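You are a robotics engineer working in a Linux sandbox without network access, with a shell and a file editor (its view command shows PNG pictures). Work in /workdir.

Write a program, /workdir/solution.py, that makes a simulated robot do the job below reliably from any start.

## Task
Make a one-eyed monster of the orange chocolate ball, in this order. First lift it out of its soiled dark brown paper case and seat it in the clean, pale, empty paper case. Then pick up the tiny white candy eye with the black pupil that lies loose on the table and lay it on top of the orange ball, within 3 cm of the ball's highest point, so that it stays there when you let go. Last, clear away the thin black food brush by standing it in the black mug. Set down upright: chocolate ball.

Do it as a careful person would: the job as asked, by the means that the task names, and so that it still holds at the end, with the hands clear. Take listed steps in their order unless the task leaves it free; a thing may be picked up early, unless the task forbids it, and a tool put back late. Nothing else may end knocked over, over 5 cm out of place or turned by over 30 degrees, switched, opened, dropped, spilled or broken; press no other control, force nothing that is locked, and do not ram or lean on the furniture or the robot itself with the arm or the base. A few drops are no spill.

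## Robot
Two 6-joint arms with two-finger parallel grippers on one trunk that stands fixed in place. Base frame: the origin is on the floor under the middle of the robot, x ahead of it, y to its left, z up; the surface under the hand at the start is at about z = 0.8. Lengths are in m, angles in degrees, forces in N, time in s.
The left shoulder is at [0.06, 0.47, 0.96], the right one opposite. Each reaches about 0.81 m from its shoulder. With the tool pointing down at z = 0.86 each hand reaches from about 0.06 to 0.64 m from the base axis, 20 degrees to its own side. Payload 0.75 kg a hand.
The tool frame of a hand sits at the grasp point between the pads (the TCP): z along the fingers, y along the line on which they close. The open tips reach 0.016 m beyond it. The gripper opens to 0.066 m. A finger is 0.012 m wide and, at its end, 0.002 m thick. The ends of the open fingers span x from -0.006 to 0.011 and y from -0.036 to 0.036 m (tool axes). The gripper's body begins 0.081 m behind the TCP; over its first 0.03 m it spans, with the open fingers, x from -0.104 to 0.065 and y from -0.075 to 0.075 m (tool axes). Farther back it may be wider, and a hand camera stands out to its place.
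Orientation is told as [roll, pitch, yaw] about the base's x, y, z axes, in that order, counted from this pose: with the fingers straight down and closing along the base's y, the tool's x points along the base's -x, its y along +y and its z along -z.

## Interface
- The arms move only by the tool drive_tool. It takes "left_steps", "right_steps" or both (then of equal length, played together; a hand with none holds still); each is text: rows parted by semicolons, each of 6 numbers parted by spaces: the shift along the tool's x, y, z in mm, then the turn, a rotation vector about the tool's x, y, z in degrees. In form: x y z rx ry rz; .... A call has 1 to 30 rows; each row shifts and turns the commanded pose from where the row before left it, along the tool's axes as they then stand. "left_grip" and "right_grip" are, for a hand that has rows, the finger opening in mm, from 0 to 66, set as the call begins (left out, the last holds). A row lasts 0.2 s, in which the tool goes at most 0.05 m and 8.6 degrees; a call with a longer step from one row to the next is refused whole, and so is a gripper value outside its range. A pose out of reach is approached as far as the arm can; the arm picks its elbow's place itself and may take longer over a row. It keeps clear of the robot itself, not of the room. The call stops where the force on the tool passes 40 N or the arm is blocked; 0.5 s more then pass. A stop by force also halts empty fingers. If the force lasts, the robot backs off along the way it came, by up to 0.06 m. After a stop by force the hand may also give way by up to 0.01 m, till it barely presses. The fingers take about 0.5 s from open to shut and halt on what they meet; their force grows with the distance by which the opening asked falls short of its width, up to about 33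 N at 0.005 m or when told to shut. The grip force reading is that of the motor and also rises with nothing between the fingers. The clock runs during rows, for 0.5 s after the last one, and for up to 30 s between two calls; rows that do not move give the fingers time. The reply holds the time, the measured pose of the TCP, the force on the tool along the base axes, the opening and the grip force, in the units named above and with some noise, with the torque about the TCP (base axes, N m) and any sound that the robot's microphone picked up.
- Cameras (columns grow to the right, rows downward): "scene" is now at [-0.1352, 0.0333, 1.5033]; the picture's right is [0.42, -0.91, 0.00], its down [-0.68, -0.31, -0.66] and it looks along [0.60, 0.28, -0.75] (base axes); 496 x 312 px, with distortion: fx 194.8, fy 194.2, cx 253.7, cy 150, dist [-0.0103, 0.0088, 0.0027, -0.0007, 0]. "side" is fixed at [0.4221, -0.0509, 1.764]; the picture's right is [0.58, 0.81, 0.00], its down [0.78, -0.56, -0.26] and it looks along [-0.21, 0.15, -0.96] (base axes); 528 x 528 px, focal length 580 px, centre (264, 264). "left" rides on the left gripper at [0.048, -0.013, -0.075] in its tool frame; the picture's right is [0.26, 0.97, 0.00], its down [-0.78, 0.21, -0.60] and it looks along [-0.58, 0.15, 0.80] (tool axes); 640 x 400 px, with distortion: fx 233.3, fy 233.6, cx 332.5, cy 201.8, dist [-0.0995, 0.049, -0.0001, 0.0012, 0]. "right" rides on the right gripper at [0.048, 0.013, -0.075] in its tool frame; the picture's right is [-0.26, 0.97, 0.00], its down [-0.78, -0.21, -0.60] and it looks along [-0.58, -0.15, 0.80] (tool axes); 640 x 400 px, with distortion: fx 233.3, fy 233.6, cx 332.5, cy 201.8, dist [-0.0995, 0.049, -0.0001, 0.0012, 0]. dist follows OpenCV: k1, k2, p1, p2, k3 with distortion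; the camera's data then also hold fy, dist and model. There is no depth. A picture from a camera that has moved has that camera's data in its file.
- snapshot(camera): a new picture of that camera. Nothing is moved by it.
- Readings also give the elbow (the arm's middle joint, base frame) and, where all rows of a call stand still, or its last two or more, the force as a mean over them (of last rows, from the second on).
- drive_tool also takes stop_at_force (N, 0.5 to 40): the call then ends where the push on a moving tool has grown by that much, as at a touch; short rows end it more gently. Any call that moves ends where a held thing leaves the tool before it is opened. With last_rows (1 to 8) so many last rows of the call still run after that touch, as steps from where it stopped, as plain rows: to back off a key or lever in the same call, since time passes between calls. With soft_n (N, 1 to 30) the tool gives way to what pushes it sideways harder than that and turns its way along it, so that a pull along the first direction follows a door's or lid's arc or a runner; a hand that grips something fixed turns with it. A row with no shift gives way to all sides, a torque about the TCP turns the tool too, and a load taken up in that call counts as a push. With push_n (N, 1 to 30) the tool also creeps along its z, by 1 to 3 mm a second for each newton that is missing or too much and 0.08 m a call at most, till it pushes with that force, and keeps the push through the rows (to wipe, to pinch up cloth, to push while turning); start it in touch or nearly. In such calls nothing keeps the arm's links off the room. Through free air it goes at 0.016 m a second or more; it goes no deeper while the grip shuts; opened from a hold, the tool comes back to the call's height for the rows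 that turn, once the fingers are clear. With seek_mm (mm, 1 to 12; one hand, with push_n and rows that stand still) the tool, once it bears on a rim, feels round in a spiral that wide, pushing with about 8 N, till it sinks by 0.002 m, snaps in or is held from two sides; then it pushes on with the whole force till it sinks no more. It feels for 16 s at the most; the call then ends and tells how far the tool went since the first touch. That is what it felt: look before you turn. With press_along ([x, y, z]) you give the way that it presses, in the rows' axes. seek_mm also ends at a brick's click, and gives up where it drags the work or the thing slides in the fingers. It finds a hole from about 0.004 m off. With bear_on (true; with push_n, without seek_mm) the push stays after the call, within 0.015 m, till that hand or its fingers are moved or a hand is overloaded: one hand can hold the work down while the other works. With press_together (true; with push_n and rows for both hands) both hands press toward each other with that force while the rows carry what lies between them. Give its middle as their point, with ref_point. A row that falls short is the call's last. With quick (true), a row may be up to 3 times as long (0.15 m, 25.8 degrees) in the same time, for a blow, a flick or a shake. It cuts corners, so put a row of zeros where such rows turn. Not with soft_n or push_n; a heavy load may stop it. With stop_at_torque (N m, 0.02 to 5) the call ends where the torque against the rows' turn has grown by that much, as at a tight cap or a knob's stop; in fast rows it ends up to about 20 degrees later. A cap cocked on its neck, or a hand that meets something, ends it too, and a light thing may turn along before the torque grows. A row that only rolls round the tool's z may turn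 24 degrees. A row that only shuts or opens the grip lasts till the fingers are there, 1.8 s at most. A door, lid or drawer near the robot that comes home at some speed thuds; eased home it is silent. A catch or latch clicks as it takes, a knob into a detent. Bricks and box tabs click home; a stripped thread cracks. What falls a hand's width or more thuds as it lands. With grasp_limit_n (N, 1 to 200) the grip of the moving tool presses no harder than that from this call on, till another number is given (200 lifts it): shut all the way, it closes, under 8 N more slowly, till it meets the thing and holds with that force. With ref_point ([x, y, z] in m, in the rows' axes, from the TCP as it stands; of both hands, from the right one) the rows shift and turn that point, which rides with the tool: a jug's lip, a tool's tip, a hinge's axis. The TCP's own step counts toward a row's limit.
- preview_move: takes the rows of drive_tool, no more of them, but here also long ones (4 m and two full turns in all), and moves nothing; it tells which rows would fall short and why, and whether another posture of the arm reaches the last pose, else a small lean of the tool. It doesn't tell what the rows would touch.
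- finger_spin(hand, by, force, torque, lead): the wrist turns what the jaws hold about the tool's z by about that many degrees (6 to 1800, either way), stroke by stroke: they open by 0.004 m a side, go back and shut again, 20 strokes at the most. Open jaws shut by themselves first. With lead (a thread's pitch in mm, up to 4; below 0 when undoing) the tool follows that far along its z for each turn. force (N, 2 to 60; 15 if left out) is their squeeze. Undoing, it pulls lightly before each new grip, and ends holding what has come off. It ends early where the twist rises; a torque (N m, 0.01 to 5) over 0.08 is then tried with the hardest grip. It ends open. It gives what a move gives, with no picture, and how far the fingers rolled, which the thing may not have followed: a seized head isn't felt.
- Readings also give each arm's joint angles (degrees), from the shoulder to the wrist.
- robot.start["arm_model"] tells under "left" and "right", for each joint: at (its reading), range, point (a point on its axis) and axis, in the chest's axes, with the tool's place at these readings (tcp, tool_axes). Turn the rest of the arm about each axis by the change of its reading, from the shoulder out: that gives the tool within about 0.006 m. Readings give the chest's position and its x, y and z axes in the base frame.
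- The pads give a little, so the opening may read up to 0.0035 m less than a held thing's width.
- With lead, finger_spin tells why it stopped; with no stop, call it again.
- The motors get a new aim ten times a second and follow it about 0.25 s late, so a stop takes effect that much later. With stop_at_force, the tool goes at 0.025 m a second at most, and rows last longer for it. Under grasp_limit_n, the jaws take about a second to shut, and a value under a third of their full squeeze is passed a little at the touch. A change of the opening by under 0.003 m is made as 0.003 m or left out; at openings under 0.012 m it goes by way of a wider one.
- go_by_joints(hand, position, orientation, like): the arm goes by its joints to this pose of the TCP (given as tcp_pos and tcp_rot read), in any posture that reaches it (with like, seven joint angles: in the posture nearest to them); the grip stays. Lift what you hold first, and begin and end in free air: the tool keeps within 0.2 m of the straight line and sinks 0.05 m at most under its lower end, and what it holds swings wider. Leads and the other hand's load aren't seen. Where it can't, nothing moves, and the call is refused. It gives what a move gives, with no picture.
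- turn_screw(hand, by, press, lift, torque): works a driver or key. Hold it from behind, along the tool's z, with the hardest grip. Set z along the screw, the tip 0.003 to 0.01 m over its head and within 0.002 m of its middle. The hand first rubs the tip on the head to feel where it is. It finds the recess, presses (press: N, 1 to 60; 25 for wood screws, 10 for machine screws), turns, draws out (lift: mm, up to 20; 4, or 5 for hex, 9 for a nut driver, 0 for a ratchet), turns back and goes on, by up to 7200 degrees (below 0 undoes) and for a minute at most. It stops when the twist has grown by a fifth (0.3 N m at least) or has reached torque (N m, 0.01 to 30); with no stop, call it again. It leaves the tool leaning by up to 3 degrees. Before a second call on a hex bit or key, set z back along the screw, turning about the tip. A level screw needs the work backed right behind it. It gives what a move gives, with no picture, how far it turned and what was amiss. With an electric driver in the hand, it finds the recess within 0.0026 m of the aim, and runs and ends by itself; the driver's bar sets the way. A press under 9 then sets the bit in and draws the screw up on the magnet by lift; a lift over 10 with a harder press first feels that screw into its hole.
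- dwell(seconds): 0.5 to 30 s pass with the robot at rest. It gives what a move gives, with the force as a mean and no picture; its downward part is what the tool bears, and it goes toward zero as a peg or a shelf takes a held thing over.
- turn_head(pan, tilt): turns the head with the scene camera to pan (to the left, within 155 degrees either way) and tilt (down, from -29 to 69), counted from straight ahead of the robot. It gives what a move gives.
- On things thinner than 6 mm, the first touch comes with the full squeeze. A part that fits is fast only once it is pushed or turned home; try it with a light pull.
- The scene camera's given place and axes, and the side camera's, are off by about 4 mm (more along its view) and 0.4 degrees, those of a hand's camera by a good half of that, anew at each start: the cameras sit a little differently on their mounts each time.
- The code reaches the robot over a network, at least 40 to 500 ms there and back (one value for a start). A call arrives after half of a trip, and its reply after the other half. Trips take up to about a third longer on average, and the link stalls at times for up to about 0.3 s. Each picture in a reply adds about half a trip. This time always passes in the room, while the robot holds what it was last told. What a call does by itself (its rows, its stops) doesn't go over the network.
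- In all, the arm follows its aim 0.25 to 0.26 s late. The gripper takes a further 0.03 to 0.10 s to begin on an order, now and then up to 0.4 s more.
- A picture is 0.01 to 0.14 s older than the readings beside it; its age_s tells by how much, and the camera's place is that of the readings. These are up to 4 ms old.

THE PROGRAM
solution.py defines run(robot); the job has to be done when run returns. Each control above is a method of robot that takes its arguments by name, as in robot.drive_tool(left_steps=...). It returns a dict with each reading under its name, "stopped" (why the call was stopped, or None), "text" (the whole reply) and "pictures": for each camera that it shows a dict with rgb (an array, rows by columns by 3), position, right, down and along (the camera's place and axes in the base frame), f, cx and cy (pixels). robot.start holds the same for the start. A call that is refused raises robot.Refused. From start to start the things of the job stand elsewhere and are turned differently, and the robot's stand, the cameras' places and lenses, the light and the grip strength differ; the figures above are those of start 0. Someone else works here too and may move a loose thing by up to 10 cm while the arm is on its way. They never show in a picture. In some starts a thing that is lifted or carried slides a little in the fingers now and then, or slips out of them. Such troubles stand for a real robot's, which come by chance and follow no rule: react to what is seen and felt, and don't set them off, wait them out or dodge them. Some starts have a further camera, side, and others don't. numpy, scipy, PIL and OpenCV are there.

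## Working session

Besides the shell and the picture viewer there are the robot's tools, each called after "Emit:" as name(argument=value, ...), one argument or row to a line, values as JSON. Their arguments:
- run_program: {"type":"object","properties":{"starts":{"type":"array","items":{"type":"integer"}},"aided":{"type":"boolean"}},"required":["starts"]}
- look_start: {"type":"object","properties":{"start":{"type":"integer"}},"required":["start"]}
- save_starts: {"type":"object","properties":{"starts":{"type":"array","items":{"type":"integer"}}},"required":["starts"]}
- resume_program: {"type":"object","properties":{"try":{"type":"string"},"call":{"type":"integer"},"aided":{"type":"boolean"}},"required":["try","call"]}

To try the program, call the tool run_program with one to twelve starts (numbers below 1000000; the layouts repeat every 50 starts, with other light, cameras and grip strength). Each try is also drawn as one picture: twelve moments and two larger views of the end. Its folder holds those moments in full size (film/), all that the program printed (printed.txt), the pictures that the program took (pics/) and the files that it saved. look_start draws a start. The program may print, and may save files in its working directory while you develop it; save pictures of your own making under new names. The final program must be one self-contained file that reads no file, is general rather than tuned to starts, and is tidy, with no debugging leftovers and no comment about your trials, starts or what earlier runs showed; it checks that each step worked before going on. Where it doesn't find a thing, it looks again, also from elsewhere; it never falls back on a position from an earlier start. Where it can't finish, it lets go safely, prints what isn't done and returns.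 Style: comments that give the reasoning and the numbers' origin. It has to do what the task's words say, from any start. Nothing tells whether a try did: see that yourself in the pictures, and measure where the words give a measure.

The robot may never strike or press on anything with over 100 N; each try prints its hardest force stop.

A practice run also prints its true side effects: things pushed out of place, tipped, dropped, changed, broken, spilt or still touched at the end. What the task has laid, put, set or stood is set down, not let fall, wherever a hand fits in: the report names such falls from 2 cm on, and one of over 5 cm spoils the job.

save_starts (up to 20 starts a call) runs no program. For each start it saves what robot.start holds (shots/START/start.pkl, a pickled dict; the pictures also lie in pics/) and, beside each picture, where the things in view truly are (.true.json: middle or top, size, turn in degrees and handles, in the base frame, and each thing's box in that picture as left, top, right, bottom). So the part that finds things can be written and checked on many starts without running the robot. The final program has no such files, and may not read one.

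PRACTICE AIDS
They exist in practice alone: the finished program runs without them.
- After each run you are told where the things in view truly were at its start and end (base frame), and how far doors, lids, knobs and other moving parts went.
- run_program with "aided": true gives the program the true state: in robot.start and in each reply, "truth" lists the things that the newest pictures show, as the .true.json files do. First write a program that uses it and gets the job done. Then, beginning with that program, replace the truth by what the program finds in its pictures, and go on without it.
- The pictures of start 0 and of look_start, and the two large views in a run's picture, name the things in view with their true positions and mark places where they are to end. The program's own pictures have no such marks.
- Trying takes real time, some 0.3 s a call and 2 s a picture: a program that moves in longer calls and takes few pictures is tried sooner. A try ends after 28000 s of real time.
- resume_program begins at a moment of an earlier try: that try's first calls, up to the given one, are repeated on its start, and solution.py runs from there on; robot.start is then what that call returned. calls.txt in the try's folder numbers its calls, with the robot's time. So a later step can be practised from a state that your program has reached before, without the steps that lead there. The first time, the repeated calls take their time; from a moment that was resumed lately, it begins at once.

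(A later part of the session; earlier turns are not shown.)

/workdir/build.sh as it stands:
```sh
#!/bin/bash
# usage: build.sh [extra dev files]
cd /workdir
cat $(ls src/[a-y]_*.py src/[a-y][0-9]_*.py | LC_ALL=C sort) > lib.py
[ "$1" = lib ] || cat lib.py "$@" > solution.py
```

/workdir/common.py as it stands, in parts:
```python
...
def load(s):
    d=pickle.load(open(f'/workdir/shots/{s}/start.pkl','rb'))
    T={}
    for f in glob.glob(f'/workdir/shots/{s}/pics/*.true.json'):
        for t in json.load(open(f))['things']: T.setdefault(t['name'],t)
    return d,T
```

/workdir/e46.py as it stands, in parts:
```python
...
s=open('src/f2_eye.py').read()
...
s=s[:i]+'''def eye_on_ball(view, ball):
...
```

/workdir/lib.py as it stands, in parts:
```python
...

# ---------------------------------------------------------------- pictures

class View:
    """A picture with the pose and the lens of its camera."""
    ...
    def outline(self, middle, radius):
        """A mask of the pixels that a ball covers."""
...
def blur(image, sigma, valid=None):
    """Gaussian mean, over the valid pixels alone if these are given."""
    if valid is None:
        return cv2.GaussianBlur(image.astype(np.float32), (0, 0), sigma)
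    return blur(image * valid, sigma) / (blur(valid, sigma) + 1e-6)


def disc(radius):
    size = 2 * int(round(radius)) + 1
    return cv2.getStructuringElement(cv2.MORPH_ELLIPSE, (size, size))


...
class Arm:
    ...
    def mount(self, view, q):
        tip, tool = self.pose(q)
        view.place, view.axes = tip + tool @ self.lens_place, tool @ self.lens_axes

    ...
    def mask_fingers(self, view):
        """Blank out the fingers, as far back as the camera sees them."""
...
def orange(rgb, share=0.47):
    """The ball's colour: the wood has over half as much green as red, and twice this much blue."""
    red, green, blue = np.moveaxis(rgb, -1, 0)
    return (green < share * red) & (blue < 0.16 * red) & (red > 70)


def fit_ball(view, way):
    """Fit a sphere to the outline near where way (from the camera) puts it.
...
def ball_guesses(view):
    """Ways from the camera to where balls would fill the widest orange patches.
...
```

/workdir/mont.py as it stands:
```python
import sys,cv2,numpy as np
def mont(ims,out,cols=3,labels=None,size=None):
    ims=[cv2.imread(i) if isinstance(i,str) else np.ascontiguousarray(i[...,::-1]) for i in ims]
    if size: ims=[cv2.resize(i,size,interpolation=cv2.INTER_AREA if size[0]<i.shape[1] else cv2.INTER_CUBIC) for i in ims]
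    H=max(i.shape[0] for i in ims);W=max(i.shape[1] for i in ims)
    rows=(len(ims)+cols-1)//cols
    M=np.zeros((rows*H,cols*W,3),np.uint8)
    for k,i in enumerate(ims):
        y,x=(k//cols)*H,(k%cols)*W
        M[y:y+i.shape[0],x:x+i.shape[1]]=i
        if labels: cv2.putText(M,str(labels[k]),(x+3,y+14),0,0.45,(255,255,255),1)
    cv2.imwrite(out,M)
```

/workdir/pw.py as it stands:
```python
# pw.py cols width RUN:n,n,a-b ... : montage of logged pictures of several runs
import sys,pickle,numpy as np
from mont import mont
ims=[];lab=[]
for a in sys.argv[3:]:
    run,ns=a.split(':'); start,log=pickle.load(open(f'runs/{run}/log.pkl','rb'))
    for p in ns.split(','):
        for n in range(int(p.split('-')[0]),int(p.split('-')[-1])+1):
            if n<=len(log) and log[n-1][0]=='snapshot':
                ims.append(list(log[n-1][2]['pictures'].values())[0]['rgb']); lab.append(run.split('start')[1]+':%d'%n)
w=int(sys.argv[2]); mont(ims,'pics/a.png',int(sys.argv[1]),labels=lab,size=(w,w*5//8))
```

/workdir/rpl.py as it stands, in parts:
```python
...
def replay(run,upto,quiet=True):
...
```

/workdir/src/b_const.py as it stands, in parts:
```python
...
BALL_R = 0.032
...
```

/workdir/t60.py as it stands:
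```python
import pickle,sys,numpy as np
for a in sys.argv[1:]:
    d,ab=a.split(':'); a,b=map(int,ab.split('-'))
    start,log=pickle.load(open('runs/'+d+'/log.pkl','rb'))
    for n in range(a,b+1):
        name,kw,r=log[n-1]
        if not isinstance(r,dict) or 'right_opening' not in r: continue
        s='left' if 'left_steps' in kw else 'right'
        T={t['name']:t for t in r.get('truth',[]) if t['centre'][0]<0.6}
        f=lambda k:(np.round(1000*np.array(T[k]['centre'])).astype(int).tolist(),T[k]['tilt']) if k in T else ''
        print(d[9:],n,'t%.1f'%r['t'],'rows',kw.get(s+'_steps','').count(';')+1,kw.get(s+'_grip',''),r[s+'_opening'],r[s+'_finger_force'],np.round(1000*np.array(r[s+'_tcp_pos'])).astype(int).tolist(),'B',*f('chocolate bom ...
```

View /workdir/runs/027_start0/film.png

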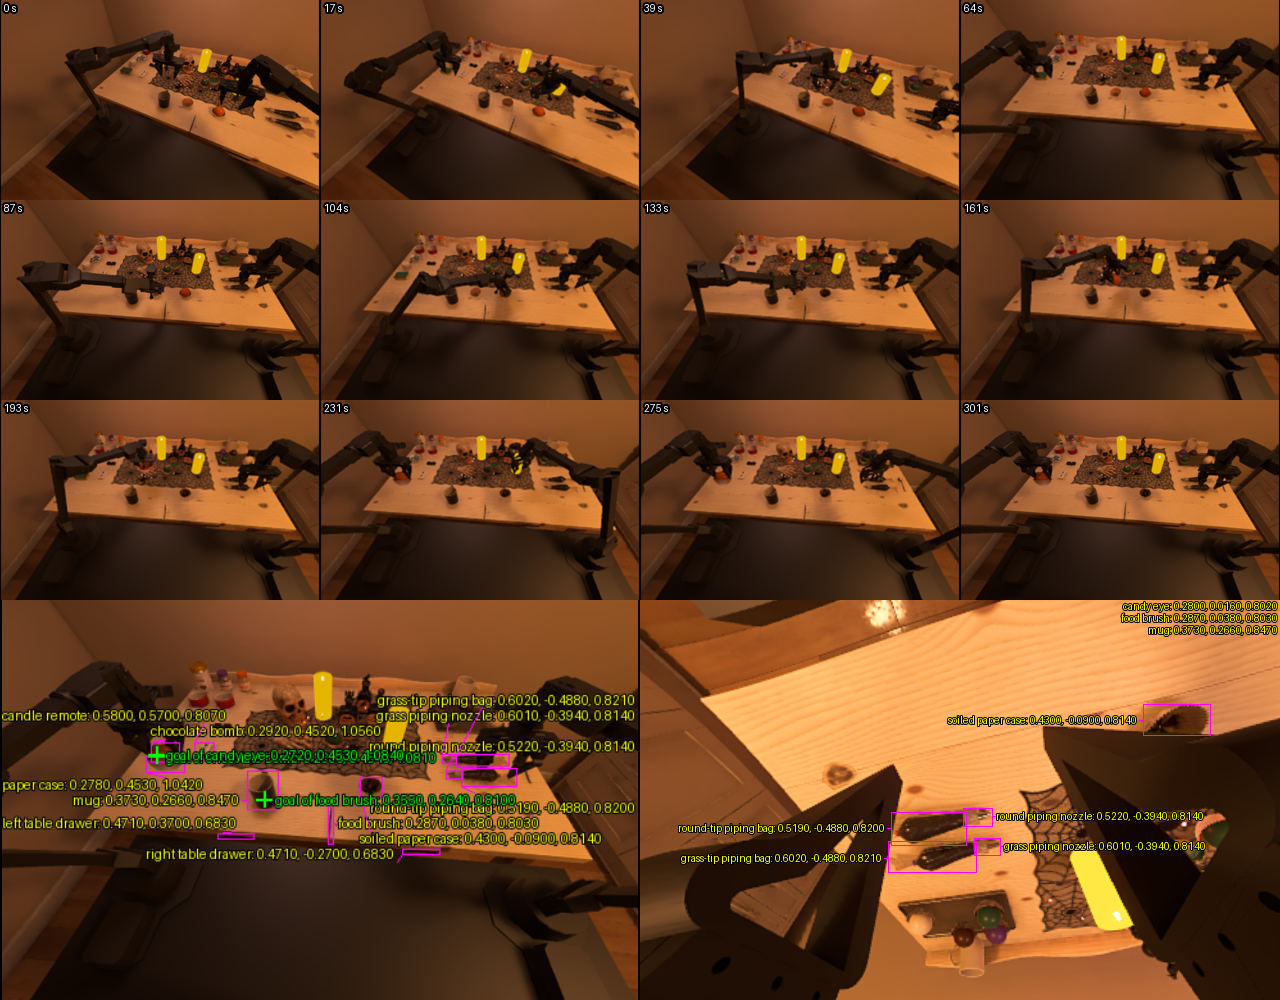

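```bash
cd /workdir && cat > t77.py <<'E'
import pickle,numpy as np,sys,glob,re
for d in sorted(glob.glob('runs/*/log.pkl')):
    b=int(d.split('/')[1][:3])
    if b<int(sys.argv[1]): continue
    start,log=pickle.load(open(d,'rb'))
    def T(r): return {t['name']:t for t in r.get('truth',[]) if t['centre'][0]<0.6} if isinstance(r,dict) else {}
    for n,(name,kw,r) in enumerate(log):
        for s in('left','right'):
            if kw.get(s+'_grip')==66 and n>2 and isinstance(log[n-1][2],dict) and 0.058<log[n-1][2].get(s+'_opening',0)<0.064:
                a,b_,c=T(log[n-1][2]),T(r),T(log[n+1][2]) if n+1<len(log) else {}
                try:
                    f=lambda t,k:1000*np.array(t[k]['centre'])
                    print(d.split('/')[1],n+1,s[0],'pitch',r[s+'_tcp_rot'][1],'ballz %.1f'%f(a,'chocolate bomb')[2],'off',np.round(f(a,'chocolate bomb')-f(a,'paper case'))[:2],'op',r[s+'_opening'],
                      'case z %.1f %.1f %.1f'%tuple(f(t,'paper case')[2] for t in(a,b_,c)),'tilt',[t['paper case'].get('tilt') for t in (a,b_,c)],'mv',np.round(f(c,'paper case')-f(a,'paper case'))[:2])
                except KeyError as e: pass
E
timeout 500 python t77.py 24
```

```text
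024_start1 48 r pitch -32.9 ballz 873.0 off [  16. -112.] op 0.066 case z 814.0 814.0 814.0 tilt [0, 0, 0] mv [0. 0.]
024_start1 98 l pitch -25.8 ballz 834.0 off [-1. -2.] op 0.0649 case z 814.0 815.0 815.0 tilt [0, 2, 2] mv [ 0. -1.]
024_start2 50 r pitch -32.3 ballz 873.0 off [  2. -40.] op 0.066 case z 814.0 827.0 827.0 tilt [0, 63, 63] mv [ 3. -6.]
024_start2 104 r pitch -29.8 ballz 833.0 off [1. 1.] op 0.0634 case z 814.0 814.0 814.0 tilt [0, 0, 0] mv [0. 1.]
024_start2 109 r pitch -29.4 ballz 833.0 off [ 0. -1.] op 0.0636 case z 814.0 815.0 815.0 tilt [0, 1, 1] mv [0. 1.]
024_start2 114 r pitch -29.8 ballz 835.0 off [ 1. -1.] op 0.0629 case z 817.0 822.0 823.0 tilt [1, 2, 2] mv [1. 1.]
024_start2 133 r pitch -36.8 ballz 836.0 off [-5. -1.] op 0.0621 case z 819.0 819.0 819.0 tilt [13, 13, 13] mv [0. 0.]
024_start2 138 r pitch -36.9 ballz 836.0 off [-5.  0.] op 0.0621 case z 819.0 819.0 819.0 tilt [13, 13, 13] mv [0. 0.]
024_start2 143 r pitch -36.7 ballz 853.0 off [-6. -1.] op 0.0621 case z 836.0 836.0 837.0 tilt [13, 13, 13] mv [0. 0.]
024_start2 148 r pitch -36.6 ballz 877.0 off [-6. -1.] op 0.0621 case z 859.0 863.0 863.0 tilt [15, 15, 15] mv [1. 0.]
024_start2 153 r pitch -36.6 ballz 904.0 off [-7. -2.] op 0.0621 case z 886.0 887.0 888.0 tilt [16, 16, 16] mv [-1.  0.]
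024_start2 170 r pitch -37.0 ballz 837.0 off [-6.  0.] op 0.0628 case z 819.0 819.0 819.0 tilt [13, 13, 13] mv [ 0. -1.]
024_start2 175 r pitch -36.8 ballz 836.0 off [-7.  0.] op 0.0621 case z 819.0 819.0 819.0 tilt [12, 12, 12] mv [ 0. -1.]
024_start2 180 r pitch -36.8 ballz 850.0 off [-7. -1.] op 0.0621 case z 832.0 834.0 834.0 tilt [13, 13, 13] mv [0. 0.]
024_start2 185 r pitch -36.7 ballz 872.0 off [-7. -1.] op 0.0621 case z 855.0 857.0 857.0 tilt [14, 15, 15] mv [1. 0.]
024_start2 190 r pitch -36.5 ballz 899.0 off [-7. -1.] op 0.0621 case z 882.0 883.0 883.0 tilt [16, 16, 16] mv [0. 0.]
024_start2 204 r pitch -36.2 ballz 837.0 off [-6.  1.] op 0.0626 case z 819.0 819.0 819.0 tilt [13, 13, 13] mv [0. 0.]
024_start2 209 r pitch -36.5 ballz 836.0 off [-7.  0.] op 0.062 case z 819.0 819.0 819.0 tilt [13, 13, 13] mv [1. 0.]
024_start2 214 r pitch -36.3 ballz 852.0 off [-7.  0.] op 0.0621 case z 835.0 836.0 836.0 tilt [13, 13, 14] mv [0. 0.]
024_start2 219 r pitch -36.3 ballz 874.0 off [-7.  0.] op 0.0621 case z 857.0 860.0 860.0 tilt [15, 15, 15] mv [0. 1.]
024_start2 224 r pitch -36.4 ballz 900.0 off [-8. -1.] op 0.0621 case z 883.0 885.0 886.0 tilt [17, 17, 17] mv [0. 1.]
024_start2 238 r pitch -36.5 ballz 837.0 off [-7.  1.] op 0.0626 case z 819.0 819.0 819.0 tilt [14, 14, 14] mv [0. 0.]
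024_start2 243 r pitch -36.7 ballz 837.0 off [-7.  0.] op 0.0617 case z 820.0 820.0 820.0 tilt [15, 15, 15] mv [0. 0.]
024_start2 248 r pitch -36.3 ballz 854.0 off [-7. -1.] op 0.062 case z 837.0 838.0 839.0 tilt [15, 15, 15] mv [ 0. -1.]
024_start2 253 r pitch -36.6 ballz 877.0 off [-7. -1.] op 0.0621 case z 860.0 862.0 863.0 tilt [16, 16, 16] mv [0. 0.]
024_start2 258 r pitch -36.4 ballz 904.0 off [-8. -2.] op 0.0621 case z 887.0 888.0 889.0 tilt [17, 17, 17] mv [0. 0.]
024_start2 272 r pitch -36.3 ballz 837.0 off [-7.  1.] op 0.0626 case z 819.0 819.0 819.0 tilt [14, 14, 14] mv [0. 0.]
024_start2 277 r pitch -36.4 ballz 837.0 off [-7.  0.] op 0.0617 case z 820.0 819.0 819.0 tilt [15, 14, 14] mv [0. 0.]
024_start2 282 r pitch -36.6 ballz 855.0 off [-7.  0.] op 0.062 case z 837.0 839.0 839.0 tilt [14, 14, 14] mv [0. 0.]
024_start2 287 r pitch -36.6 ballz 878.0 off [-7. -1.] op 0.0621 case z 860.0 864.0 864.0 tilt [15, 15, 15] mv [1. 0.]
024_start2 292 r pitch -36.6 ballz 904.0 off [-8. -1.] op 0.0621 case z 887.0 888.0 889.0 tilt [16, 16, 16] mv [0. 0.]
024_start2 305 r pitch -36.2 ballz 837.0 off [-6.  0.] op 0.0627 case z 819.0 819.0 819.0 tilt [13, 13, 13] mv [0. 0.]
024_start2 310 r pitch -36.3 ballz 836.0 off [-7. -1.] op 0.0617 case z 819.0 819.0 819.0 tilt [13, 12, 12] mv [0. 0.]
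024_start2 315 r pitch -36.8 ballz 855.0 off [-7. -1.] op 0.062 case z 837.0 840.0 840.0 tilt [13, 13, 13] mv [0. 0.]
024_start2 320 r pitch -36.4 ballz 879.0 off [-7. -2.] op 0.0621 case z 861.0 862.0 862.0 tilt [14, 14, 14] mv [0. 0.]
024_start2 325 r pitch -36.5 ballz 903.0 off [-7. -2.] op 0.0621 case z 885.0 886.0 886.0 tilt [15, 15, 15] mv [ 0. -1.]
024_start2 334 r pitch -35.7 ballz 838.0 off [-6.  0.] op 0.0626 case z 819.0 819.0 819.0 tilt [11, 11, 11] mv [0. 0.]
024_start2 339 r pitch -35.7 ballz 837.0 off [-7.  0.] op 0.0613 case z 819.0 819.0 819.0 tilt [11, 11, 11] mv [-1.  0.]
024_start2 344 r pitch -36.0 ballz 854.0 off [-6. -1.] op 0.062 case z 836.0 836.0 836.0 tilt [12, 12, 12] mv [ 0. -2.]
024_start2 349 r pitch -36.1 ballz 874.0 off [-7. -1.] op 0.0621 case z 856.0 858.0 858.0 tilt [13, 13, 13] mv [1. 0.]
024_start2 354 r pitch -35.8 ballz 897.0 off [-7. -2.] op 0.0621 case z 880.0 882.0 882.0 tilt [14, 14, 14] mv [0. 1.]
024_start2 365 r pitch -36.1 ballz 837.0 off [-7.  0.] op 0.0626 case z 819.0 819.0 819.0 tilt [12, 12, 12] mv [0. 0.]
024_start2 370 r pitch -36.0 ballz 836.0 off [-7. -1.] op 0.0617 case z 819.0 819.0 819.0 tilt [12, 12, 11] mv [0. 0.]
024_start2 375 r pitch -36.0 ballz 853.0 off [-6. -1.] op 0.0621 case z 835.0 836.0 836.0 tilt [12, 12, 12] mv [ 0. -1.]
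024_start2 380 r pitch -36.0 ballz 873.0 off [-6. -1.] op 0.0621 case z 855.0 856.0 857.0 tilt [13, 13, 13] mv [0. 0.]
024_start2 385 r pitch -35.8 ballz 897.0 off [-7. -1.] op 0.0621 case z 879.0 881.0 882.0 tilt [14, 14, 14] mv [1. 1.]
024_start2 397 r pitch -36.5 ballz 837.0 off [-6.  0.] op 0.0626 case z 818.0 818.0 818.0 tilt [11, 11, 11] mv [0. 0.]
024_start2 402 r pitch -36.3 ballz 836.0 off [-6. -1.] op 0.0617 case z 818.0 818.0 818.0 tilt [11, 10, 10] mv [-1.  0.]
024_start2 407 r pitch -36.5 ballz 852.0 off [-6. -2.] op 0.062 case z 834.0 836.0 836.0 tilt [11, 11, 11] mv [ 0. -1.]
024_start2 412 r pitch -36.6 ballz 873.0 off [-7. -2.] op 0.0621 case z 855.0 856.0 856.0 tilt [12, 12, 12] mv [0. 0.]
024_start2 417 r pitch -36.6 ballz 895.0 off [-7. -2.] op 0.0621 case z 877.0 879.0 879.0 tilt [13, 13, 13] mv [0. 1.]
024_start2 428 r pitch -36.3 ballz 837.0 off [-6.  0.] op 0.0626 case z 818.0 818.0 818.0 tilt [10, 10, 10] mv [1. 0.]
024_start2 433 r pitch -36.4 ballz 836.0 off [-5. -1.] op 0.0617 case z 818.0 818.0 818.0 tilt [10, 9, 9] mv [0. 0.]
024_start2 438 r pitch -36.6 ballz 850.0 off [-6. -1.] op 0.0621 case z 832.0 836.0 836.0 tilt [9, 10, 10] mv [0. 0.]
024_start2 443 r pitch -36.9 ballz 874.0 off [-6. -3.] op 0.0621 case z 855.0 857.0 857.0 tilt [11, 11, 11] mv [1. 0.]
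024_start2 448 r pitch -37.0 ballz 895.0 off [-6. -3.] op 0.0621 case z 877.0 879.0 879.0 tilt [12, 12, 12] mv [1. 0.]
024_start2 460 r pitch -36.3 ballz 836.0 off [-5. -1.] op 0.0627 case z 817.0 817.0 817.0 tilt [8, 8, 8] mv [0. 0.]
024_start2 465 r pitch -36.4 ballz 836.0 off [-5. -2.] op 0.0618 case z 818.0 817.0 817.0 tilt [9, 8, 8] mv [0. 0.]
024_start2 470 r pitch -36.7 ballz 852.0 off [-5. -2.] op 0.0621 case z 834.0 833.0 834.0 tilt [9, 9, 9] mv [-1. -1.]
024_start2 475 r pitch -36.9 ballz 870.0 off [-6. -2.] op 0.0621 case z 852.0 854.0 854.0 tilt [10, 10, 10] mv [0. 0.]
024_start2 480 r pitch -37.2 ballz 892.0 off [-7. -3.] op 0.0621 case z 874.0 877.0 877.0 tilt [11, 12, 12] mv [0. 0.]
024_start2 492 r pitch -36.3 ballz 836.0 off [-6. -1.] op 0.0626 case z 817.0 817.0 817.0 tilt [8, 8, 8] mv [ 0. -1.]
024_start2 497 r pitch -36.7 ballz 836.0 off [-6. -2.] op 0.0618 case z 818.0 817.0 817.0 tilt [9, 8, 8] mv [0. 0.]
024_start2 502 r pitch -36.8 ballz 853.0 off [-6. -2.] op 0.0621 case z 834.0 837.0 837.0 tilt [9, 9, 9] mv [ 0. -1.]
024_start2 507 r pitch -36.8 ballz 875.0 off [-6. -2.] op 0.0621 case z 857.0 858.0 859.0 tilt [10, 11, 11] mv [0. 0.]
024_start2 512 r pitch -37.0 ballz 897.0 off [-6. -3.] op 0.0621 case z 878.0 880.0 880.0 tilt [12, 12, 12] mv [1. 0.]
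024_start2 524 r pitch -36.4 ballz 836.0 off [-5. -1.] op 0.0627 case z 817.0 817.0 817.0 tilt [7, 7, 7] mv [0. 0.]
024_start2 529 r pitch -36.5 ballz 836.0 off [-5. -3.] op 0.0618 case z 817.0 817.0 817.0 tilt [8, 7, 7] mv [0. 0.]
024_start2 534 r pitch -36.7 ballz 849.0 off [-5. -2.] op 0.0621 case z 830.0 832.0 832.0 tilt [8, 8, 8] mv [1. 1.]
024_start2 539 r pitch -36.8 ballz 871.0 off [-6. -3.] op 0.0621 case z 852.0 854.0 854.0 tilt [10, 10, 10] mv [1. 0.]
024_start2 544 r pitch -36.9 ballz 892.0 off [-7. -3.] op 0.0621 case z 874.0 875.0 876.0 tilt [11, 11, 12] mv [0. 0.]
024_start2 556 r pitch -36.2 ballz 836.0 off [-5. -1.] op 0.0626 case z 817.0 817.0 817.0 tilt [8, 8, 8] mv [1. 0.]
024_start2 561 r pitch -36.6 ballz 836.0 off [-5. -3.] op 0.0618 case z 817.0 817.0 817.0 tilt [9, 8, 8] mv [ 0. -1.]
024_start2 566 r pitch -36.8 ballz 854.0 off [-5. -3.] op 0.0621 case z 836.0 836.0 836.0 tilt [9, 9, 9] mv [-1. -1.]
024_start2 571 r pitch -36.9 ballz 874.0 off [-6. -3.] op 0.0621 case z 855.0 856.0 856.0 tilt [10, 10, 10] mv [0. 0.]
024_start2 576 r pitch -37.1 ballz 897.0 off [-7. -3.] op 0.062 case z 878.0 879.0 880.0 tilt [13, 13, 13] mv [0. 0.]
024_start2 587 r pitch -36.2 ballz 836.0 off [-6. -2.] op 0.0626 case z 817.0 817.0 817.0 tilt [7, 7, 7] mv [0. 0.]
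024_start2 592 r pitch -36.2 ballz 836.0 off [-5. -3.] op 0.0618 case z 817.0 817.0 817.0 tilt [8, 8, 7] mv [ 0. -1.]
024_start2 597 r pitch -36.5 ballz 852.0 off [-6. -3.] op 0.0621 case z 833.0 834.0 835.0 tilt [9, 9, 9] mv [0. 0.]
024_start2 602 r pitch -36.8 ballz 871.0 off [-7. -3.] op 0.0621 case z 852.0 853.0 854.0 tilt [10, 10, 10] mv [0. 0.]
024_start2 607 r pitch -37.0 ballz 893.0 off [-7. -5.] op 0.0618 case z 875.0 878.0 878.0 tilt [13, 13, 13] mv [0. 0.]
024_start2 619 r pitch -36.3 ballz 836.0 off [-5. -2.] op 0.0626 case z 817.0 817.0 817.0 tilt [7, 7, 7] mv [0. 0.]
024_start2 624 r pitch -36.7 ballz 836.0 off [-6. -3.] op 0.0619 case z 817.0 817.0 817.0 tilt [7, 7, 7] mv [0. 0.]
024_start2 629 r pitch -36.6 ballz 853.0 off [-6. -3.] op 0.0621 case z 834.0 835.0 835.0 tilt [8, 8, 8] mv [0. 0.]
024_start2 634 r pitch -37.0 ballz 876.0 off [-6. -4.] op 0.0619 case z 858.0 860.0 860.0 tilt [11, 11, 11] mv [0. 0.]
024_start2 639 r pitch -37.4 ballz 899.0 off [-7. -4.] op 0.0621 case z 881.0 882.0 883.0 tilt [13, 13, 13] mv [ 0. -1.]
024_start2 651 r pitch -36.3 ballz 836.0 off [-5. -2.] op 0.0627 case z 817.0 817.0 817.0 tilt [6, 6, 6] mv [0. 0.]
024_start2 656 r pitch -36.5 ballz 836.0 off [-6. -3.] op 0.062 case z 817.0 817.0 817.0 tilt [7, 7, 7] mv [-1.  0.]
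024_start2 661 r pitch -37.2 ballz 853.0 off [-6. -3.] op 0.0621 case z 834.0 836.0 836.0 tilt [8, 9, 9] mv [1. 0.]
024_start2 666 r pitch -37.7 ballz 874.0 off [-7. -3.] op 0.0621 case z 855.0 857.0 857.0 tilt [10, 11, 11] mv [0. 1.]
024_start2 671 r pitch -37.8 ballz 898.0 off [-8. -5.] op 0.0621 case z 879.0 879.0 880.0 tilt [13, 13, 13] mv [-1.  0.]
024_start2 682 r pitch -36.6 ballz 836.0 off [-5. -3.] op 0.0627 case z 817.0 817.0 817.0 tilt [7, 6, 6] mv [0. 0.]
024_start2 687 r pitch -36.6 ballz 836.0 off [-6. -3.] op 0.0621 case z 817.0 817.0 817.0 tilt [7, 7, 7] mv [ 0. -1.]
024_start2 692 r pitch -37.1 ballz 856.0 off [-6. -4.] op 0.066 case z 837.0 822.0 815.0 tilt [9, 23, 0] mv [11. 14.]
024_start4 50 r pitch -30.7 ballz 874.0 off [  28. -132.] op 0.066 case z 814.0 814.0 814.0 tilt [0, 0, 0] mv [0. 0.]
024_start4 91 r pitch -31.2 ballz 834.0 off [-1.  1.] op 0.0658 case z 814.0 815.0 814.0 tilt [0, 0, 0] mv [-1.  1.]
024_start5 54 r pitch -34.7 ballz 873.0 off [   4. -123.] op 0.0659 case z 814.0 814.0 814.0 tilt [0, 0, 0] mv [0. 0.]
024_start5 104 l pitch -15.5 ballz 834.0 off [1. 0.] op 0.065 case z 814.0 815.0 815.0 tilt [0, 2, 2] mv [1. 0.]
024_start7 53 r pitch -17.5 ballz 876.0 off [ 20. -74.] op 0.066 case z 814.0 825.0 827.0 tilt [0, 37, 63] mv [-43. 144.]
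024_start7 150 r pitch -13.1 ballz 833.0 off [ 116. -358.] op 0.065 case z 814.0 814.0 814.0 tilt [0, 0, 0] mv [0. 0.]
024_start7 185 r pitch -55.1 ballz 834.0 off [ 116. -357.] op 0.0653 case z 814.0 814.0 814.0 tilt [0, 0, 0] mv [0. 0.]
024_start9 49 r pitch -27.6 ballz 873.0 off [ 1. -3.] op 0.0659 case z 814.0 814.0 814.0 tilt [0, 0, 0] mv [0. 0.]
024_start9 89 l pitch -14.4 ballz 833.0 off [0. 0.] op 0.0659 case z 814.0 814.0 814.0 tilt [0, 0, 0] mv [0. 0.]
025_start13 62 r pitch -29.0 ballz 835.0 off [1. 0.] op 0.066 case z 814.0 814.0 814.0 tilt [0, 0, 0] mv [0. 0.]
025_start15 62 l pitch -22.8 ballz 836.0 off [ 4. -1.] op 0.0661 case z 814.0 814.0 814.0 tilt [0, 0, 0] mv [0. 0.]
025_start19 61 r pitch -31.3 ballz 833.0 off [1. 2.] op 0.0661 case z 814.0 814.0 814.0 tilt [0, 0, 0] mv [0. 0.]
025_start23 85 l pitch -31.1 ballz 836.0 off [-2.  2.] op 0.0659 case z 814.0 814.0 814.0 tilt [0, 0, 0] mv [0. 0.]
025_start24 59 l pitch -26.5 ballz 836.0 off [ 4. -2.] op 0.0659 case z 814.0 814.0 814.0 tilt [0, 0, 0] mv [0. 0.]
025_start28 62 r pitch -39.0 ballz 835.0 off [3. 3.] op 0.066 case z 814.0 814.0 814.0 tilt [0, 0, 0] mv [ 1. -2.]
025_start3 62 r pitch -23.2 ballz 835.0 off [3. 0.] op 0.066 case z 814.0 815.0 814.0 tilt [0, 0, 0] mv [1. 0.]
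025_start31 64 r pitch -34.3 ballz 837.0 off [ 3. -1.] op 0.066 case z 814.0 814.0 814.0 tilt [0, 0, 0] mv [0. 0.]
025_start35 68 r pitch -25.9 ballz 835.0 off [1. 2.] op 0.0659 case z 814.0 814.0 814.0 tilt [0, 0, 0] mv [0. 0.]
025_start36 68 r pitch -45.3 ballz 834.0 off [2. 3.] op 0.066 case z 814.0 814.0 814.0 tilt [0, 0, 0] mv [0. 0.]
026_start13 59 r pitch -28.8 ballz 836.0 off [0. 1.] op 0.066 case z 814.0 814.0 814.0 tilt [0, 0, 0] mv [0. 0.]
026_start19 58 r pitch -31.7 ballz 835.0 off [1. 3.] op 0.0661 case z 814.0 814.0 814.0 tilt [0, 0, 0] mv [0. 0.]
026_start3 59 r pitch -23.1 ballz 834.0 off [3. 0.] op 0.066 case z 814.0 814.0 814.0 tilt [0, 0, 0] mv [0. 0.]
026_start53 60 r pitch -23.2 ballz 837.0 off [2. 1.] op 0.066 case z 814.0 814.0 814.0 tilt [0, 0, 0] mv [0. 0.]
026_start63 65 r pitch -29.0 ballz 836.0 off [2. 2.] op 0.0661 case z 814.0 814.0 814.0 tilt [0, 0, 0] mv [0. 0.]
026_start65 62 l pitch -23.0 ballz 836.0 off [ 2. -1.] op 0.066 case z 814.0 814.0 814.0 tilt [0, 0, 0] mv [0. 0.]
026_start69 59 r pitch -32.3 ballz 835.0 off [3. 3.] op 0.0659 case z 814.0 815.0 814.0 tilt [0, 0, 0] mv [ 1. -1.]
026_start73 58 l pitch -31.0 ballz 836.0 off [1. 1.] op 0.0661 case z 814.0 814.0 814.0 tilt [0, 0, 0] mv [0. 0.]
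027_start0 64 l pitch -35.0 ballz 835.0 off [ 1. -2.] op 0.0658 case z 815.0 816.0 859.0 tilt [1, 3, 3] mv [-3. -1.]
027_start13 58 r pitch -29.2 ballz 836.0 off [3. 2.] op 0.066 case z 814.0 814.0 814.0 tilt [0, 0, 0] mv [0. 0.]
027_start37 65 l pitch -25.5 ballz 836.0 off [ 2. -1.] op 0.0659 case z 814.0 814.0 814.0 tilt [0, 0, 0] mv [0. 0.]
027_start38 65 r pitch -34.9 ballz 835.0 off [ 0. -4.] op 0.066 case z 814.0 815.0 814.0 tilt [0, 0, 0] mv [ 1. -1.]
027_start39 67 r pitch -29.6 ballz 835.0 off [1. 2.] op 0.066 case z 814.0 815.0 814.0 tilt [0, 0, 0] mv [0. 0.]
027_start51 63 r pitch -33.8 ballz 837.0 off [2. 1.] op 0.0659 case z 814.0 814.0 814.0 tilt [0, 0, 0] mv [0. 0.]
027_start52 64 r pitch -35.0 ballz 836.0 off [4. 2.] op 0.066 case z 814.0 814.0 814.0 tilt [0, 0, 0] mv [ 1. -1.]
027_start73 62 l pitch -31.9 ballz 836.0 off [2. 1.] op 0.0661 case z 814.0 814.0 814.0 tilt [0, 0, 0] mv [0. 1.]
027_start8 61 r pitch -9.4 ballz 836.0 off [-2. -2.] op 0.066 case z 814.0 814.0 814.0 tilt [0, 0, 0] mv [0. 0.]
027_start80 58 r pitch -30.7 ballz 836.0 off [4. 0.] op 0.0659 case z 814.0 814.0 814.0 tilt [0, 0, 0] mv [0. 0.]
```

```bash
cd /workdir && grep -v "# touch" runs/027_start8/out.txt | cut -c1-170 | sed -n 22,80p; python t60.py 027_start8:84-122 | tail -36
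```

```text
 64 # seated 0.4507928792356376 [ 2.6  2.6 -5.4] 0.8344002708702505
 64 # plan eye right 10.0 0.8952802448803372 10 0
 67 # sight ball [array([-0.25,  0.07, -0.02]), array([-0.3 ,  0.08,  0.28]), array([-0.28,  0.1 ,  0.1 ])]
 68 # sight mug [array([-1.,  0.,  0.])]
 68 # mug contrast 0.888081245501892
 70 # sight ball [array([ 0.62,  0.19, -0.99]), array([ 0.62,  0.19, -0.99]), array([ 0.64,  0.18, -1.  ])]
 72 # sight eye [array([-0.36, -0.22, -0.  ])]
 73 # sight mug [array([ 0., -3.,  0.])]
 73 # mug contrast 0.879976734674278
 75 # sight eye [array([0.61, 0.46, 0.  ])]
 83 # eye miss [ 0.31 -1.5  -0.06] 799.6588932223364 [np.float64(0.550761878490448), np.float64(0.5726417303085327)]
 85 # grip eye 0.0097 7.7
 85 # low route 11
 87 # sight ball []
 88 # sight ball []
 89 Trouble: the right arm was stopped: stopped in row 6 (right hand): the held thing left the tool; the commanded pose is now the measured one
 97 # search eye [np.float64(0.5955439388751984), array([333.17, -64.5 , 804.  ])]
 97 # plan eye right 10.0 0.8952802448803387 10 0
 99 # sight ball [array([-0.7 , -0.47,  2.15]), array([-0.66, -0.52,  2.15]), array([-0.72, -0.47,  2.22])]
100 # sight mug [array([-1., -1.,  0.])]
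100 # mug contrast 0.8863830406003377
102 # sight ball [array([ 0.67,  0.14, -2.4 ]), array([ 0.68,  0.1 , -2.38]), array([ 0.68,  0.1 , -2.38])]
104 # sight eye [array([-0.32,  0.14, -0.  ])]
105 # sight mug [array([ 0., -3.,  0.])]
105 # mug contrast 0.84744536912093
109 # sight eye [array([ 0.15,  0.5 , -0.  ])]
116 # eye miss [-0.48 -0.39  0.08] 799.5822864431589 [np.float64(0.6152433753013611), np.float64(0.6081498861312866)]
118 # grip eye 0.0096 6.2
118 # low route 7
119 Trouble: the right arm was stopped: stopped in row 11 (right hand): the held thing left the tool; the commanded pose is now the measured one
127 # sight ball [array([-0.69, -0.05,  0.72]), array([-0.68, -0.08,  0.78]), array([-0.67, -0.09,  0.73])]
127 # eye on ball 0.020093292 [ -7.7  -14.62  31.99]
129 # sight ball [array([ 0.66, -0.18,  0.65]), array([ 0.65, -0.33,  1.34]), array([ 0.63, -0.36,  1.54])]
129 # eye on ball 0.024403602 [-1.95  0.94 35.93]
131 # sight ball [array([-0.13, -0.08, -1.3 ]), array([-0.14, -0.05, -1.33]), array([-0.13, -0.06, -1.32])]
131 # eye on ball 0.038154215 [ 7.99 -7.99 34.18]
133 # blots []
135 # blots []
137 # blots []
140 # blots []
142 # blots []
144 # blots []
146 # blots []
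148 # blots []
150 # blots []
152 # blots []
154 # blots []
156 # blots []
158 # blots []
160 # blots []
163 # blots []
165 # blots []
167 # blots []
169 # blots []
172 # blots []
174 # blots []
176 # blots []
178 # blots []
181 # blots []
8 84 t158.1 rows 4 0 0.0097 7.7 [299, -140, 817] B [395, -20, 833] 0 E [297, -142, 802] 0 
8 85 t159.3 rows 2  0.0097 7.7 [299, -140, 817] B [395, -20, 833] 0 E [297, -142, 802] 0 
8 86 t163.0 rows 15  0.0089 5.3 [394, -21, 884] B [395, -20, 833] 0 E [391, -24, 867] 5 
8 89 t166.3 rows 15  0.0 0.0 [367, -54, 887] B [395, -20, 833] 0 E [334, -63, 802] 0 row 6 (right hand): the held thing left the tool;
8 90 t167.6 rows 3  0.0 0.2 [367, -54, 887] B [395, -20, 833] 0 E [334, -63, 802] 0 
8 91 t169.4 rows 4 24 0.024 0.1 [367, -54, 888] B [395, -20, 833] 0 E [334, -63, 802] 0 
8 92 t172.3 rows 11  0.024 0.0 [368, -51, 945] B [395, -20, 833] 0 E [334, -63, 802] 0 
8 93 t176.3 rows 16  0.024 0.0 [302, -351, 1073] B [395, -20, 833] 0 E [334, -63, 802] 0 
8 94 t177.2 rows 1  0.024 0.2 [302, -351, 1067] B [395, -20, 833] 0 E [334, -63, 802] 0 
8 95 t178.2 rows 1  0.024 0.0 [303, -351, 1067] B [395, -20, 833] 0 E [334, -63, 802] 0 
8 96 t181.7 rows 14  0.024 0.1 [349, -98, 944] B [395, -20, 833] 0 E [334, -63, 802] 0 
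8 98 t186.4 rows 9  0.024 0.1 [388, -31, 950] B [395, -20, 833] 0 E [334, -63, 802] 0 
8 101 t189.5 rows 8  0.024 0.2 [394, -22, 897] B [395, -20, 833] 0 E [334, -63, 802] 0 
8 103 t192.7 rows 10  0.024 0.0 [323, -80, 931] B [395, -20, 833] 0 E [334, -63, 802] 0 
8 106 t196.6 rows 12  0.024 0.1 [335, -63, 828] B [395, -20, 833] 0 E [334, -63, 802] 0 
8 107 t198.1 rows 4  0.024 0.1 [335, -63, 828] B [395, -20, 833] 0 E [334, -63, 802] 0 
8 108 t199.6 rows 4  0.024 0.1 [335, -63, 830] B [395, -20, 833] 0 E [334, -63, 802] 0 
8 110 t201.5 rows 4  0.024 0.1 [335, -63, 826] B [395, -20, 833] 0 E [334, -63, 802] 0 
8 111 t203.2 rows 5  0.024 0.0 [335, -63, 822] B [395, -20, 833] 0 E [334, -63, 802] 0 
8 112 t204.6 rows 3  0.024 0.1 [334, -63, 818] B [395, -20, 833] 0 E [334, -63, 802] 0 
8 113 t205.8 rows 3  0.024 0.0 [335, -63, 817] B [395, -20, 833] 0 E [334, -63, 802] 0 
8 114 t207.2 rows 3  0.0238 0.1 [335, -63, 817] B [395, -20, 833] 0 E [334, -63, 802] 0 
8 115 t208.3 rows 2  0.0238 0.0 [335, -63, 817] B [395, -20, 833] 0 E [334, -63, 802] 0 
8 117 t211.1 rows 4 0 0.0096 6.1 [339, -66, 818] B [395, -20, 833] 0 E [338, -66, 803] 4 
8 118 t212.2 rows 2  0.0096 6.2 [339, -66, 818] B [395, -20, 833] 0 E [338, -66, 802] 4 
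8 119 t215.3 rows 11  0.0 0.0 [394, -22, 885] B [395, -20, 833] 0 E [-47, 417, 16] 87 row 11 (right hand): the held thing left the tool
8 120 t216.6 rows 3  0.0 0.1 [394, -22, 886] B [395, -20, 833] 0 E [44, 630, 2] 0 
8 121 t218.3 rows 4 24 0.024 0.2 [394, -22, 885] B [395, -20, 833] 0 E [44, 630, 2] 0 
8 122 t221.2 rows 11  0.024 0.2 [396, -21, 945] B [395, -20, 833] 0 E [44, 630, 2] 0 
```

```bash
cd /workdir && python pw.py 2 640 027_start8:87,88 027_start37:95-104 && cat src/f1_ball.py && cat rpl.py | head -50
```

```text
# ---------------------------------------------------------------- finding the ball

def orange(rgb, share=0.47):
    """The ball's colour: the wood has over half as much green as red, and twice this much blue."""
    red, green, blue = np.moveaxis(rgb, -1, 0)
    return (green < share * red) & (blue < 0.16 * red) & (red > 70)


def fit_ball(view, way):
    """Fit a sphere to the outline near where way (from the camera) puts it.

    Returns the corrected way and the share of the whole outline that was seen and fits.
    """
    turns = np.linspace(0, 2 * np.pi, 120, endpoint=False)
    for slack in (0.3, 0.12, 0.05):
        axis, size = unit(way), np.arcsin(min(BALL_R / np.linalg.norm(way), 0.7))
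        first = unit(np.cross(axis, view.axes[:, 1]))
        out = np.outer(np.cos(turns), first) + np.outer(np.sin(turns), np.cross(axis, first))
        reach = slack * size * view.f + 5       # px; an edge is up to 5 px wide
        angles = size + np.arange(-reach, reach, 0.25) / view.f
        points = view.place + np.cos(angles)[:, None] * axis + np.sin(angles)[:, None] * out[:, None]
        profiles = view.sample(view.rgb, points)
        redness = profiles @ [1.0, -1.0, -1.0]
        drop = (redness[:, :-20] - redness[:, 20:]) * orange(profiles[:, :-20])
        starts = drop.argmax(1)
        edges = angles[0] + 0.25 * half_way(profiles, starts, 20) / view.f
        rays = np.cos(edges)[:, None] * axis + np.sin(edges)[:, None] * out
        rays = rays[(drop.max(1) > 25) & view.shows(view.place + rays)]
        if len(rays) < 20:
            return way, 0.0

        def misses(way):
            size = np.arcsin(min(BALL_R / np.linalg.norm(way), 0.7))
            return (np.arccos(np.clip(rays @ unit(way), -1, 1)) - size) * view.f

        way = least_squares(misses, way, loss="cauchy", f_scale=0.5, x_scale=0.001).x
    return way, np.sum(np.abs(misses(way)) < 0.8) / len(turns)


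def ball_guesses(view):
    """Ways from the camera to where balls would fill the widest orange patches.

    A brown thing behind the ball may merge with it, so a narrower range of hues is tried too.
    """
    for share in (0.47, 0.37):
        mask = (orange(blur(view.rgb, 0.7), share) * view.free).astype(np.uint8)
        outlines = cv2.findContours(cv2.morphologyEx(mask, cv2.MORPH_OPEN, disc(2)), cv2.RETR_EXTERNAL,
                                    cv2.CHAIN_APPROX_NONE)[0]
        for outline in sorted(outlines, key=cv2.contourArea)[-3:]:
            patch = cv2.fillPoly(np.zeros_like(mask), [outline], 1)     # with its highlights
            if patch.sum() > 80:
                rays = view.rays(np.argwhere(patch)[::3, ::-1])
                axis = unit(rays.mean(0))
                # A disc's radius is the root of twice its mean squared distance from the middle.
                size = np.sqrt(2 * np.mean(np.arccos(np.clip(rays @ axis, -1, 1)) ** 2))
                yield axis * BALL_R / np.sin(size)


def find_balls(view, zone=ZONE):
    """Orange balls on the table as (share of the outline that fits, middle), the clearest first."""
    balls = []
    guesses = [np.array([np.mean(zone[:2]), np.mean(zone[2:]), BALL_Z]) - view.place]
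    for guess in guesses + list(ball_guesses(view)):
        way, share = fit_ball(view, guess)
        middle, far = view.place + way, np.linalg.norm(way)
        # The size tells the distance to a tenth; from afar the known height tells it better.
        if share > 0.35 and abs(middle[2] - BALL_Z) < 0.1 * far:
            if far > 0.22:
                middle = view.place + way * (BALL_Z - view.place[2]) / way[2]
            if in_zone(middle, zone):
                balls.append((share, middle))
    return sorted(balls, key=lambda ball: -ball[0])


def find_foot(view, ball):
    """(clearness, direction from the ball's middle) of a foot that faces the camera within 55 degrees.

    The foot is as orange as the rest, so only its faint edge shows, now lighter and now darker.
    """
    skin = view.outline(ball, BALL_R) * view.free * orange(blur(view.rgb, 0.7))
    skin = cv2.erode(skin, disc(4))
    down, across = (slope - blur(slope, 3, skin) for slope in np.gradient(blur(np.log(view.grey), 0.8)))
    slope = (across + 1j * down) * skin
    # Squared, a slope keeps its direction but not its sign; the grain stays under 0.008 a pixel.
    edges = blur((slope ** 2).real, 1) + 1j * blur((slope ** 2).imag, 1)
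    edges /= blur(np.abs(slope) ** 2, 1) + 0.008 ** 2
    toward = unit(view.place - ball)
    facing = rot(np.arccos(toward[2]) * unit(np.cross(UP, toward)))
    axes = facing @ tilts(np.radians(55))
    rims = view.pixels(ball + (BALL_R * UP + FOOT_R * circle(36)) @ axes.transpose(0, 2, 1))
    along = (np.roll(rims, 1, 1) - np.roll(rims, -1, 1)) @ [1, 1j]
    votes = -(sample(edges, rims) * np.conj(along) / along).real
    return best(zip(votes.mean(1), axes[..., 2]))


# replay a logged run offline with lib.py; replay(run, upto) returns the Job as it stood after call upto
import pickle,sys,io,contextlib,lib
from lib import *
class Stop(BaseException): pass
def replay(run,upto,quiet=True):
    start,log=pickle.load(open('/workdir/runs/%s/log.pkl'%run,'rb')); k=[0]; J=[]
    class R:
        class Refused(Exception): pass
        def __getattr__(s,name):
            def call(**kw):
                if k[0]>=upto: raise Stop
                assert log[k[0]][0]==name,(k[0],name,log[k[0]][0]); k[0]+=1; return log[k[0]-1][2]
            return call
    R.start=start
    init=Worker.__init__
    def i2(self,r): init(self,r); J.append(self)
    Worker.__init__=i2
    try:
        with contextlib.redirect_stdout(io.StringIO() if quiet else sys.stdout): lib.run(R())
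    except Stop: pass
    Worker.__init__=init
    return J[0]
np.set_printoptions(precision=1,suppress=True,linewidth=200)
```

View /workdir/pics/a.png

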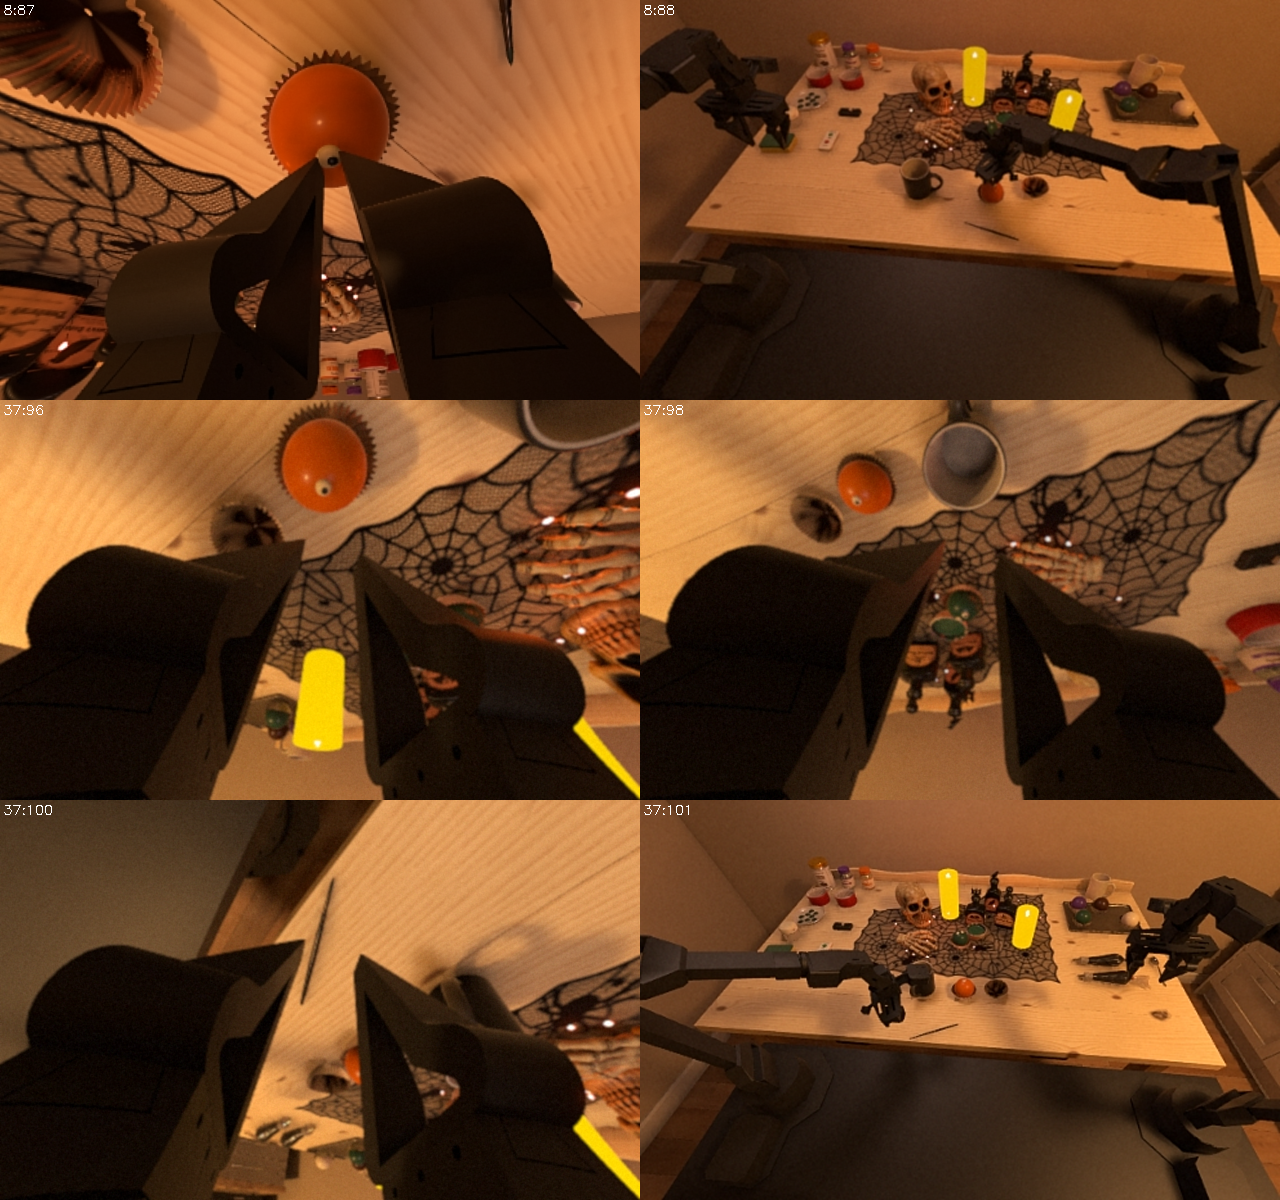

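```bash
cd /workdir && ./build.sh lib && cat > t78.py <<'E'
from rpl import *
import pickle
run='027_start8'
J=replay(run,86)
start,log=pickle.load(open('/workdir/runs/%s/log.pkl'%run,'rb'))
arm=J.arms[0]
v=View(log[86][2]['pictures']['right']); v.arm,v.q,v.opening=arm,arm.q.copy(),arm.opening
arm.mount(v,arm.q); arm.mask_fingers(v)
b=J.room.at['ball']; print(b*1000, J.room.at)
way,share=fit_ball(v,b-v.place); print((v.place+way)*1000,share)
for g in ball_guesses(v):
    way,share=fit_ball(v,g); print((v.place+g)*1000,(v.place+way)*1000,share)
im=v.rgb.astype(np.uint8).copy()
m=orange(blur(v.rgb,.7))
im2=im.copy(); im2[m]=(0,255,0)
way,share=fit_ball(v,b-v.place)
o=v.outline(v.place+way,BALL_R); e=o-cv2.erode(o,disc(1)); im[e>0]=(0,255,255)
im[v.free==0]//=2
out=np.hstack([im[20:220,230:430],im2[20:220,230:430]])
cv2.imwrite('pics/a.png',cv2.resize(out,None,fx=3,fy=3,interpolation=cv2.INTER_NEAREST)[...,::-1])
print(v.rgb[50:75,330].round())
E
timeout 300 python t78.py
```

```text
[394.5 -19.1 833.4] {'mug': array([0.4, 0.2, 0.9]), 'soiled case': array([ 0.4, -0.1,  0.8]), 'clean case': array([ 0.4, -0. ,  0.8]), 'brush': array([[ 0.3,  0.1,  0.8],
       [ 0.3, -0.1,  0.8]]), 'ball': array([ 0.4, -0. ,  0.8])}
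[394.1 -19.4 833.7] 0.325
[1058.3 -229.4  757.2] [386.3 -70.5 970.5] 0.0
[ 556.5 -179.1  674.2] [ 451.8 -144.   799.3] 0.2
[392.4 -22.6 820.4] [394.  -19.4 833.8] 0.325
[394.5 -19.8 815.3] [395.1 -19.8 831.9] 0.325
[[154.  84.  33.]
 [151.  82.  32.]
 [150.  83.  33.]
 [149.  82.  35.]
 [147.  85.  40.]
 [140.  84.  45.]
 [ 97.  49.  18.]
 [ 64.  23.   0.]
 [ 59.  22.   2.]
 [ 58.  23.   3.]
 [ 55.  21.   1.]
 [ 56.  19.   0.]
 [ 63.  15.   0.]
 [108.  41.   8.]
 [145.  58.  18.]
 [149.  51.   7.]
 [151.  49.   4.]
 [152.  48.   2.]
 [153.  48.   2.]
 [152.  46.   0.]
 [153.  45.   0.]
 [155.  46.   0.]
 [156.  46.   0.]
 [156.  46.   0.]
 [157.  46.   0.]]
```

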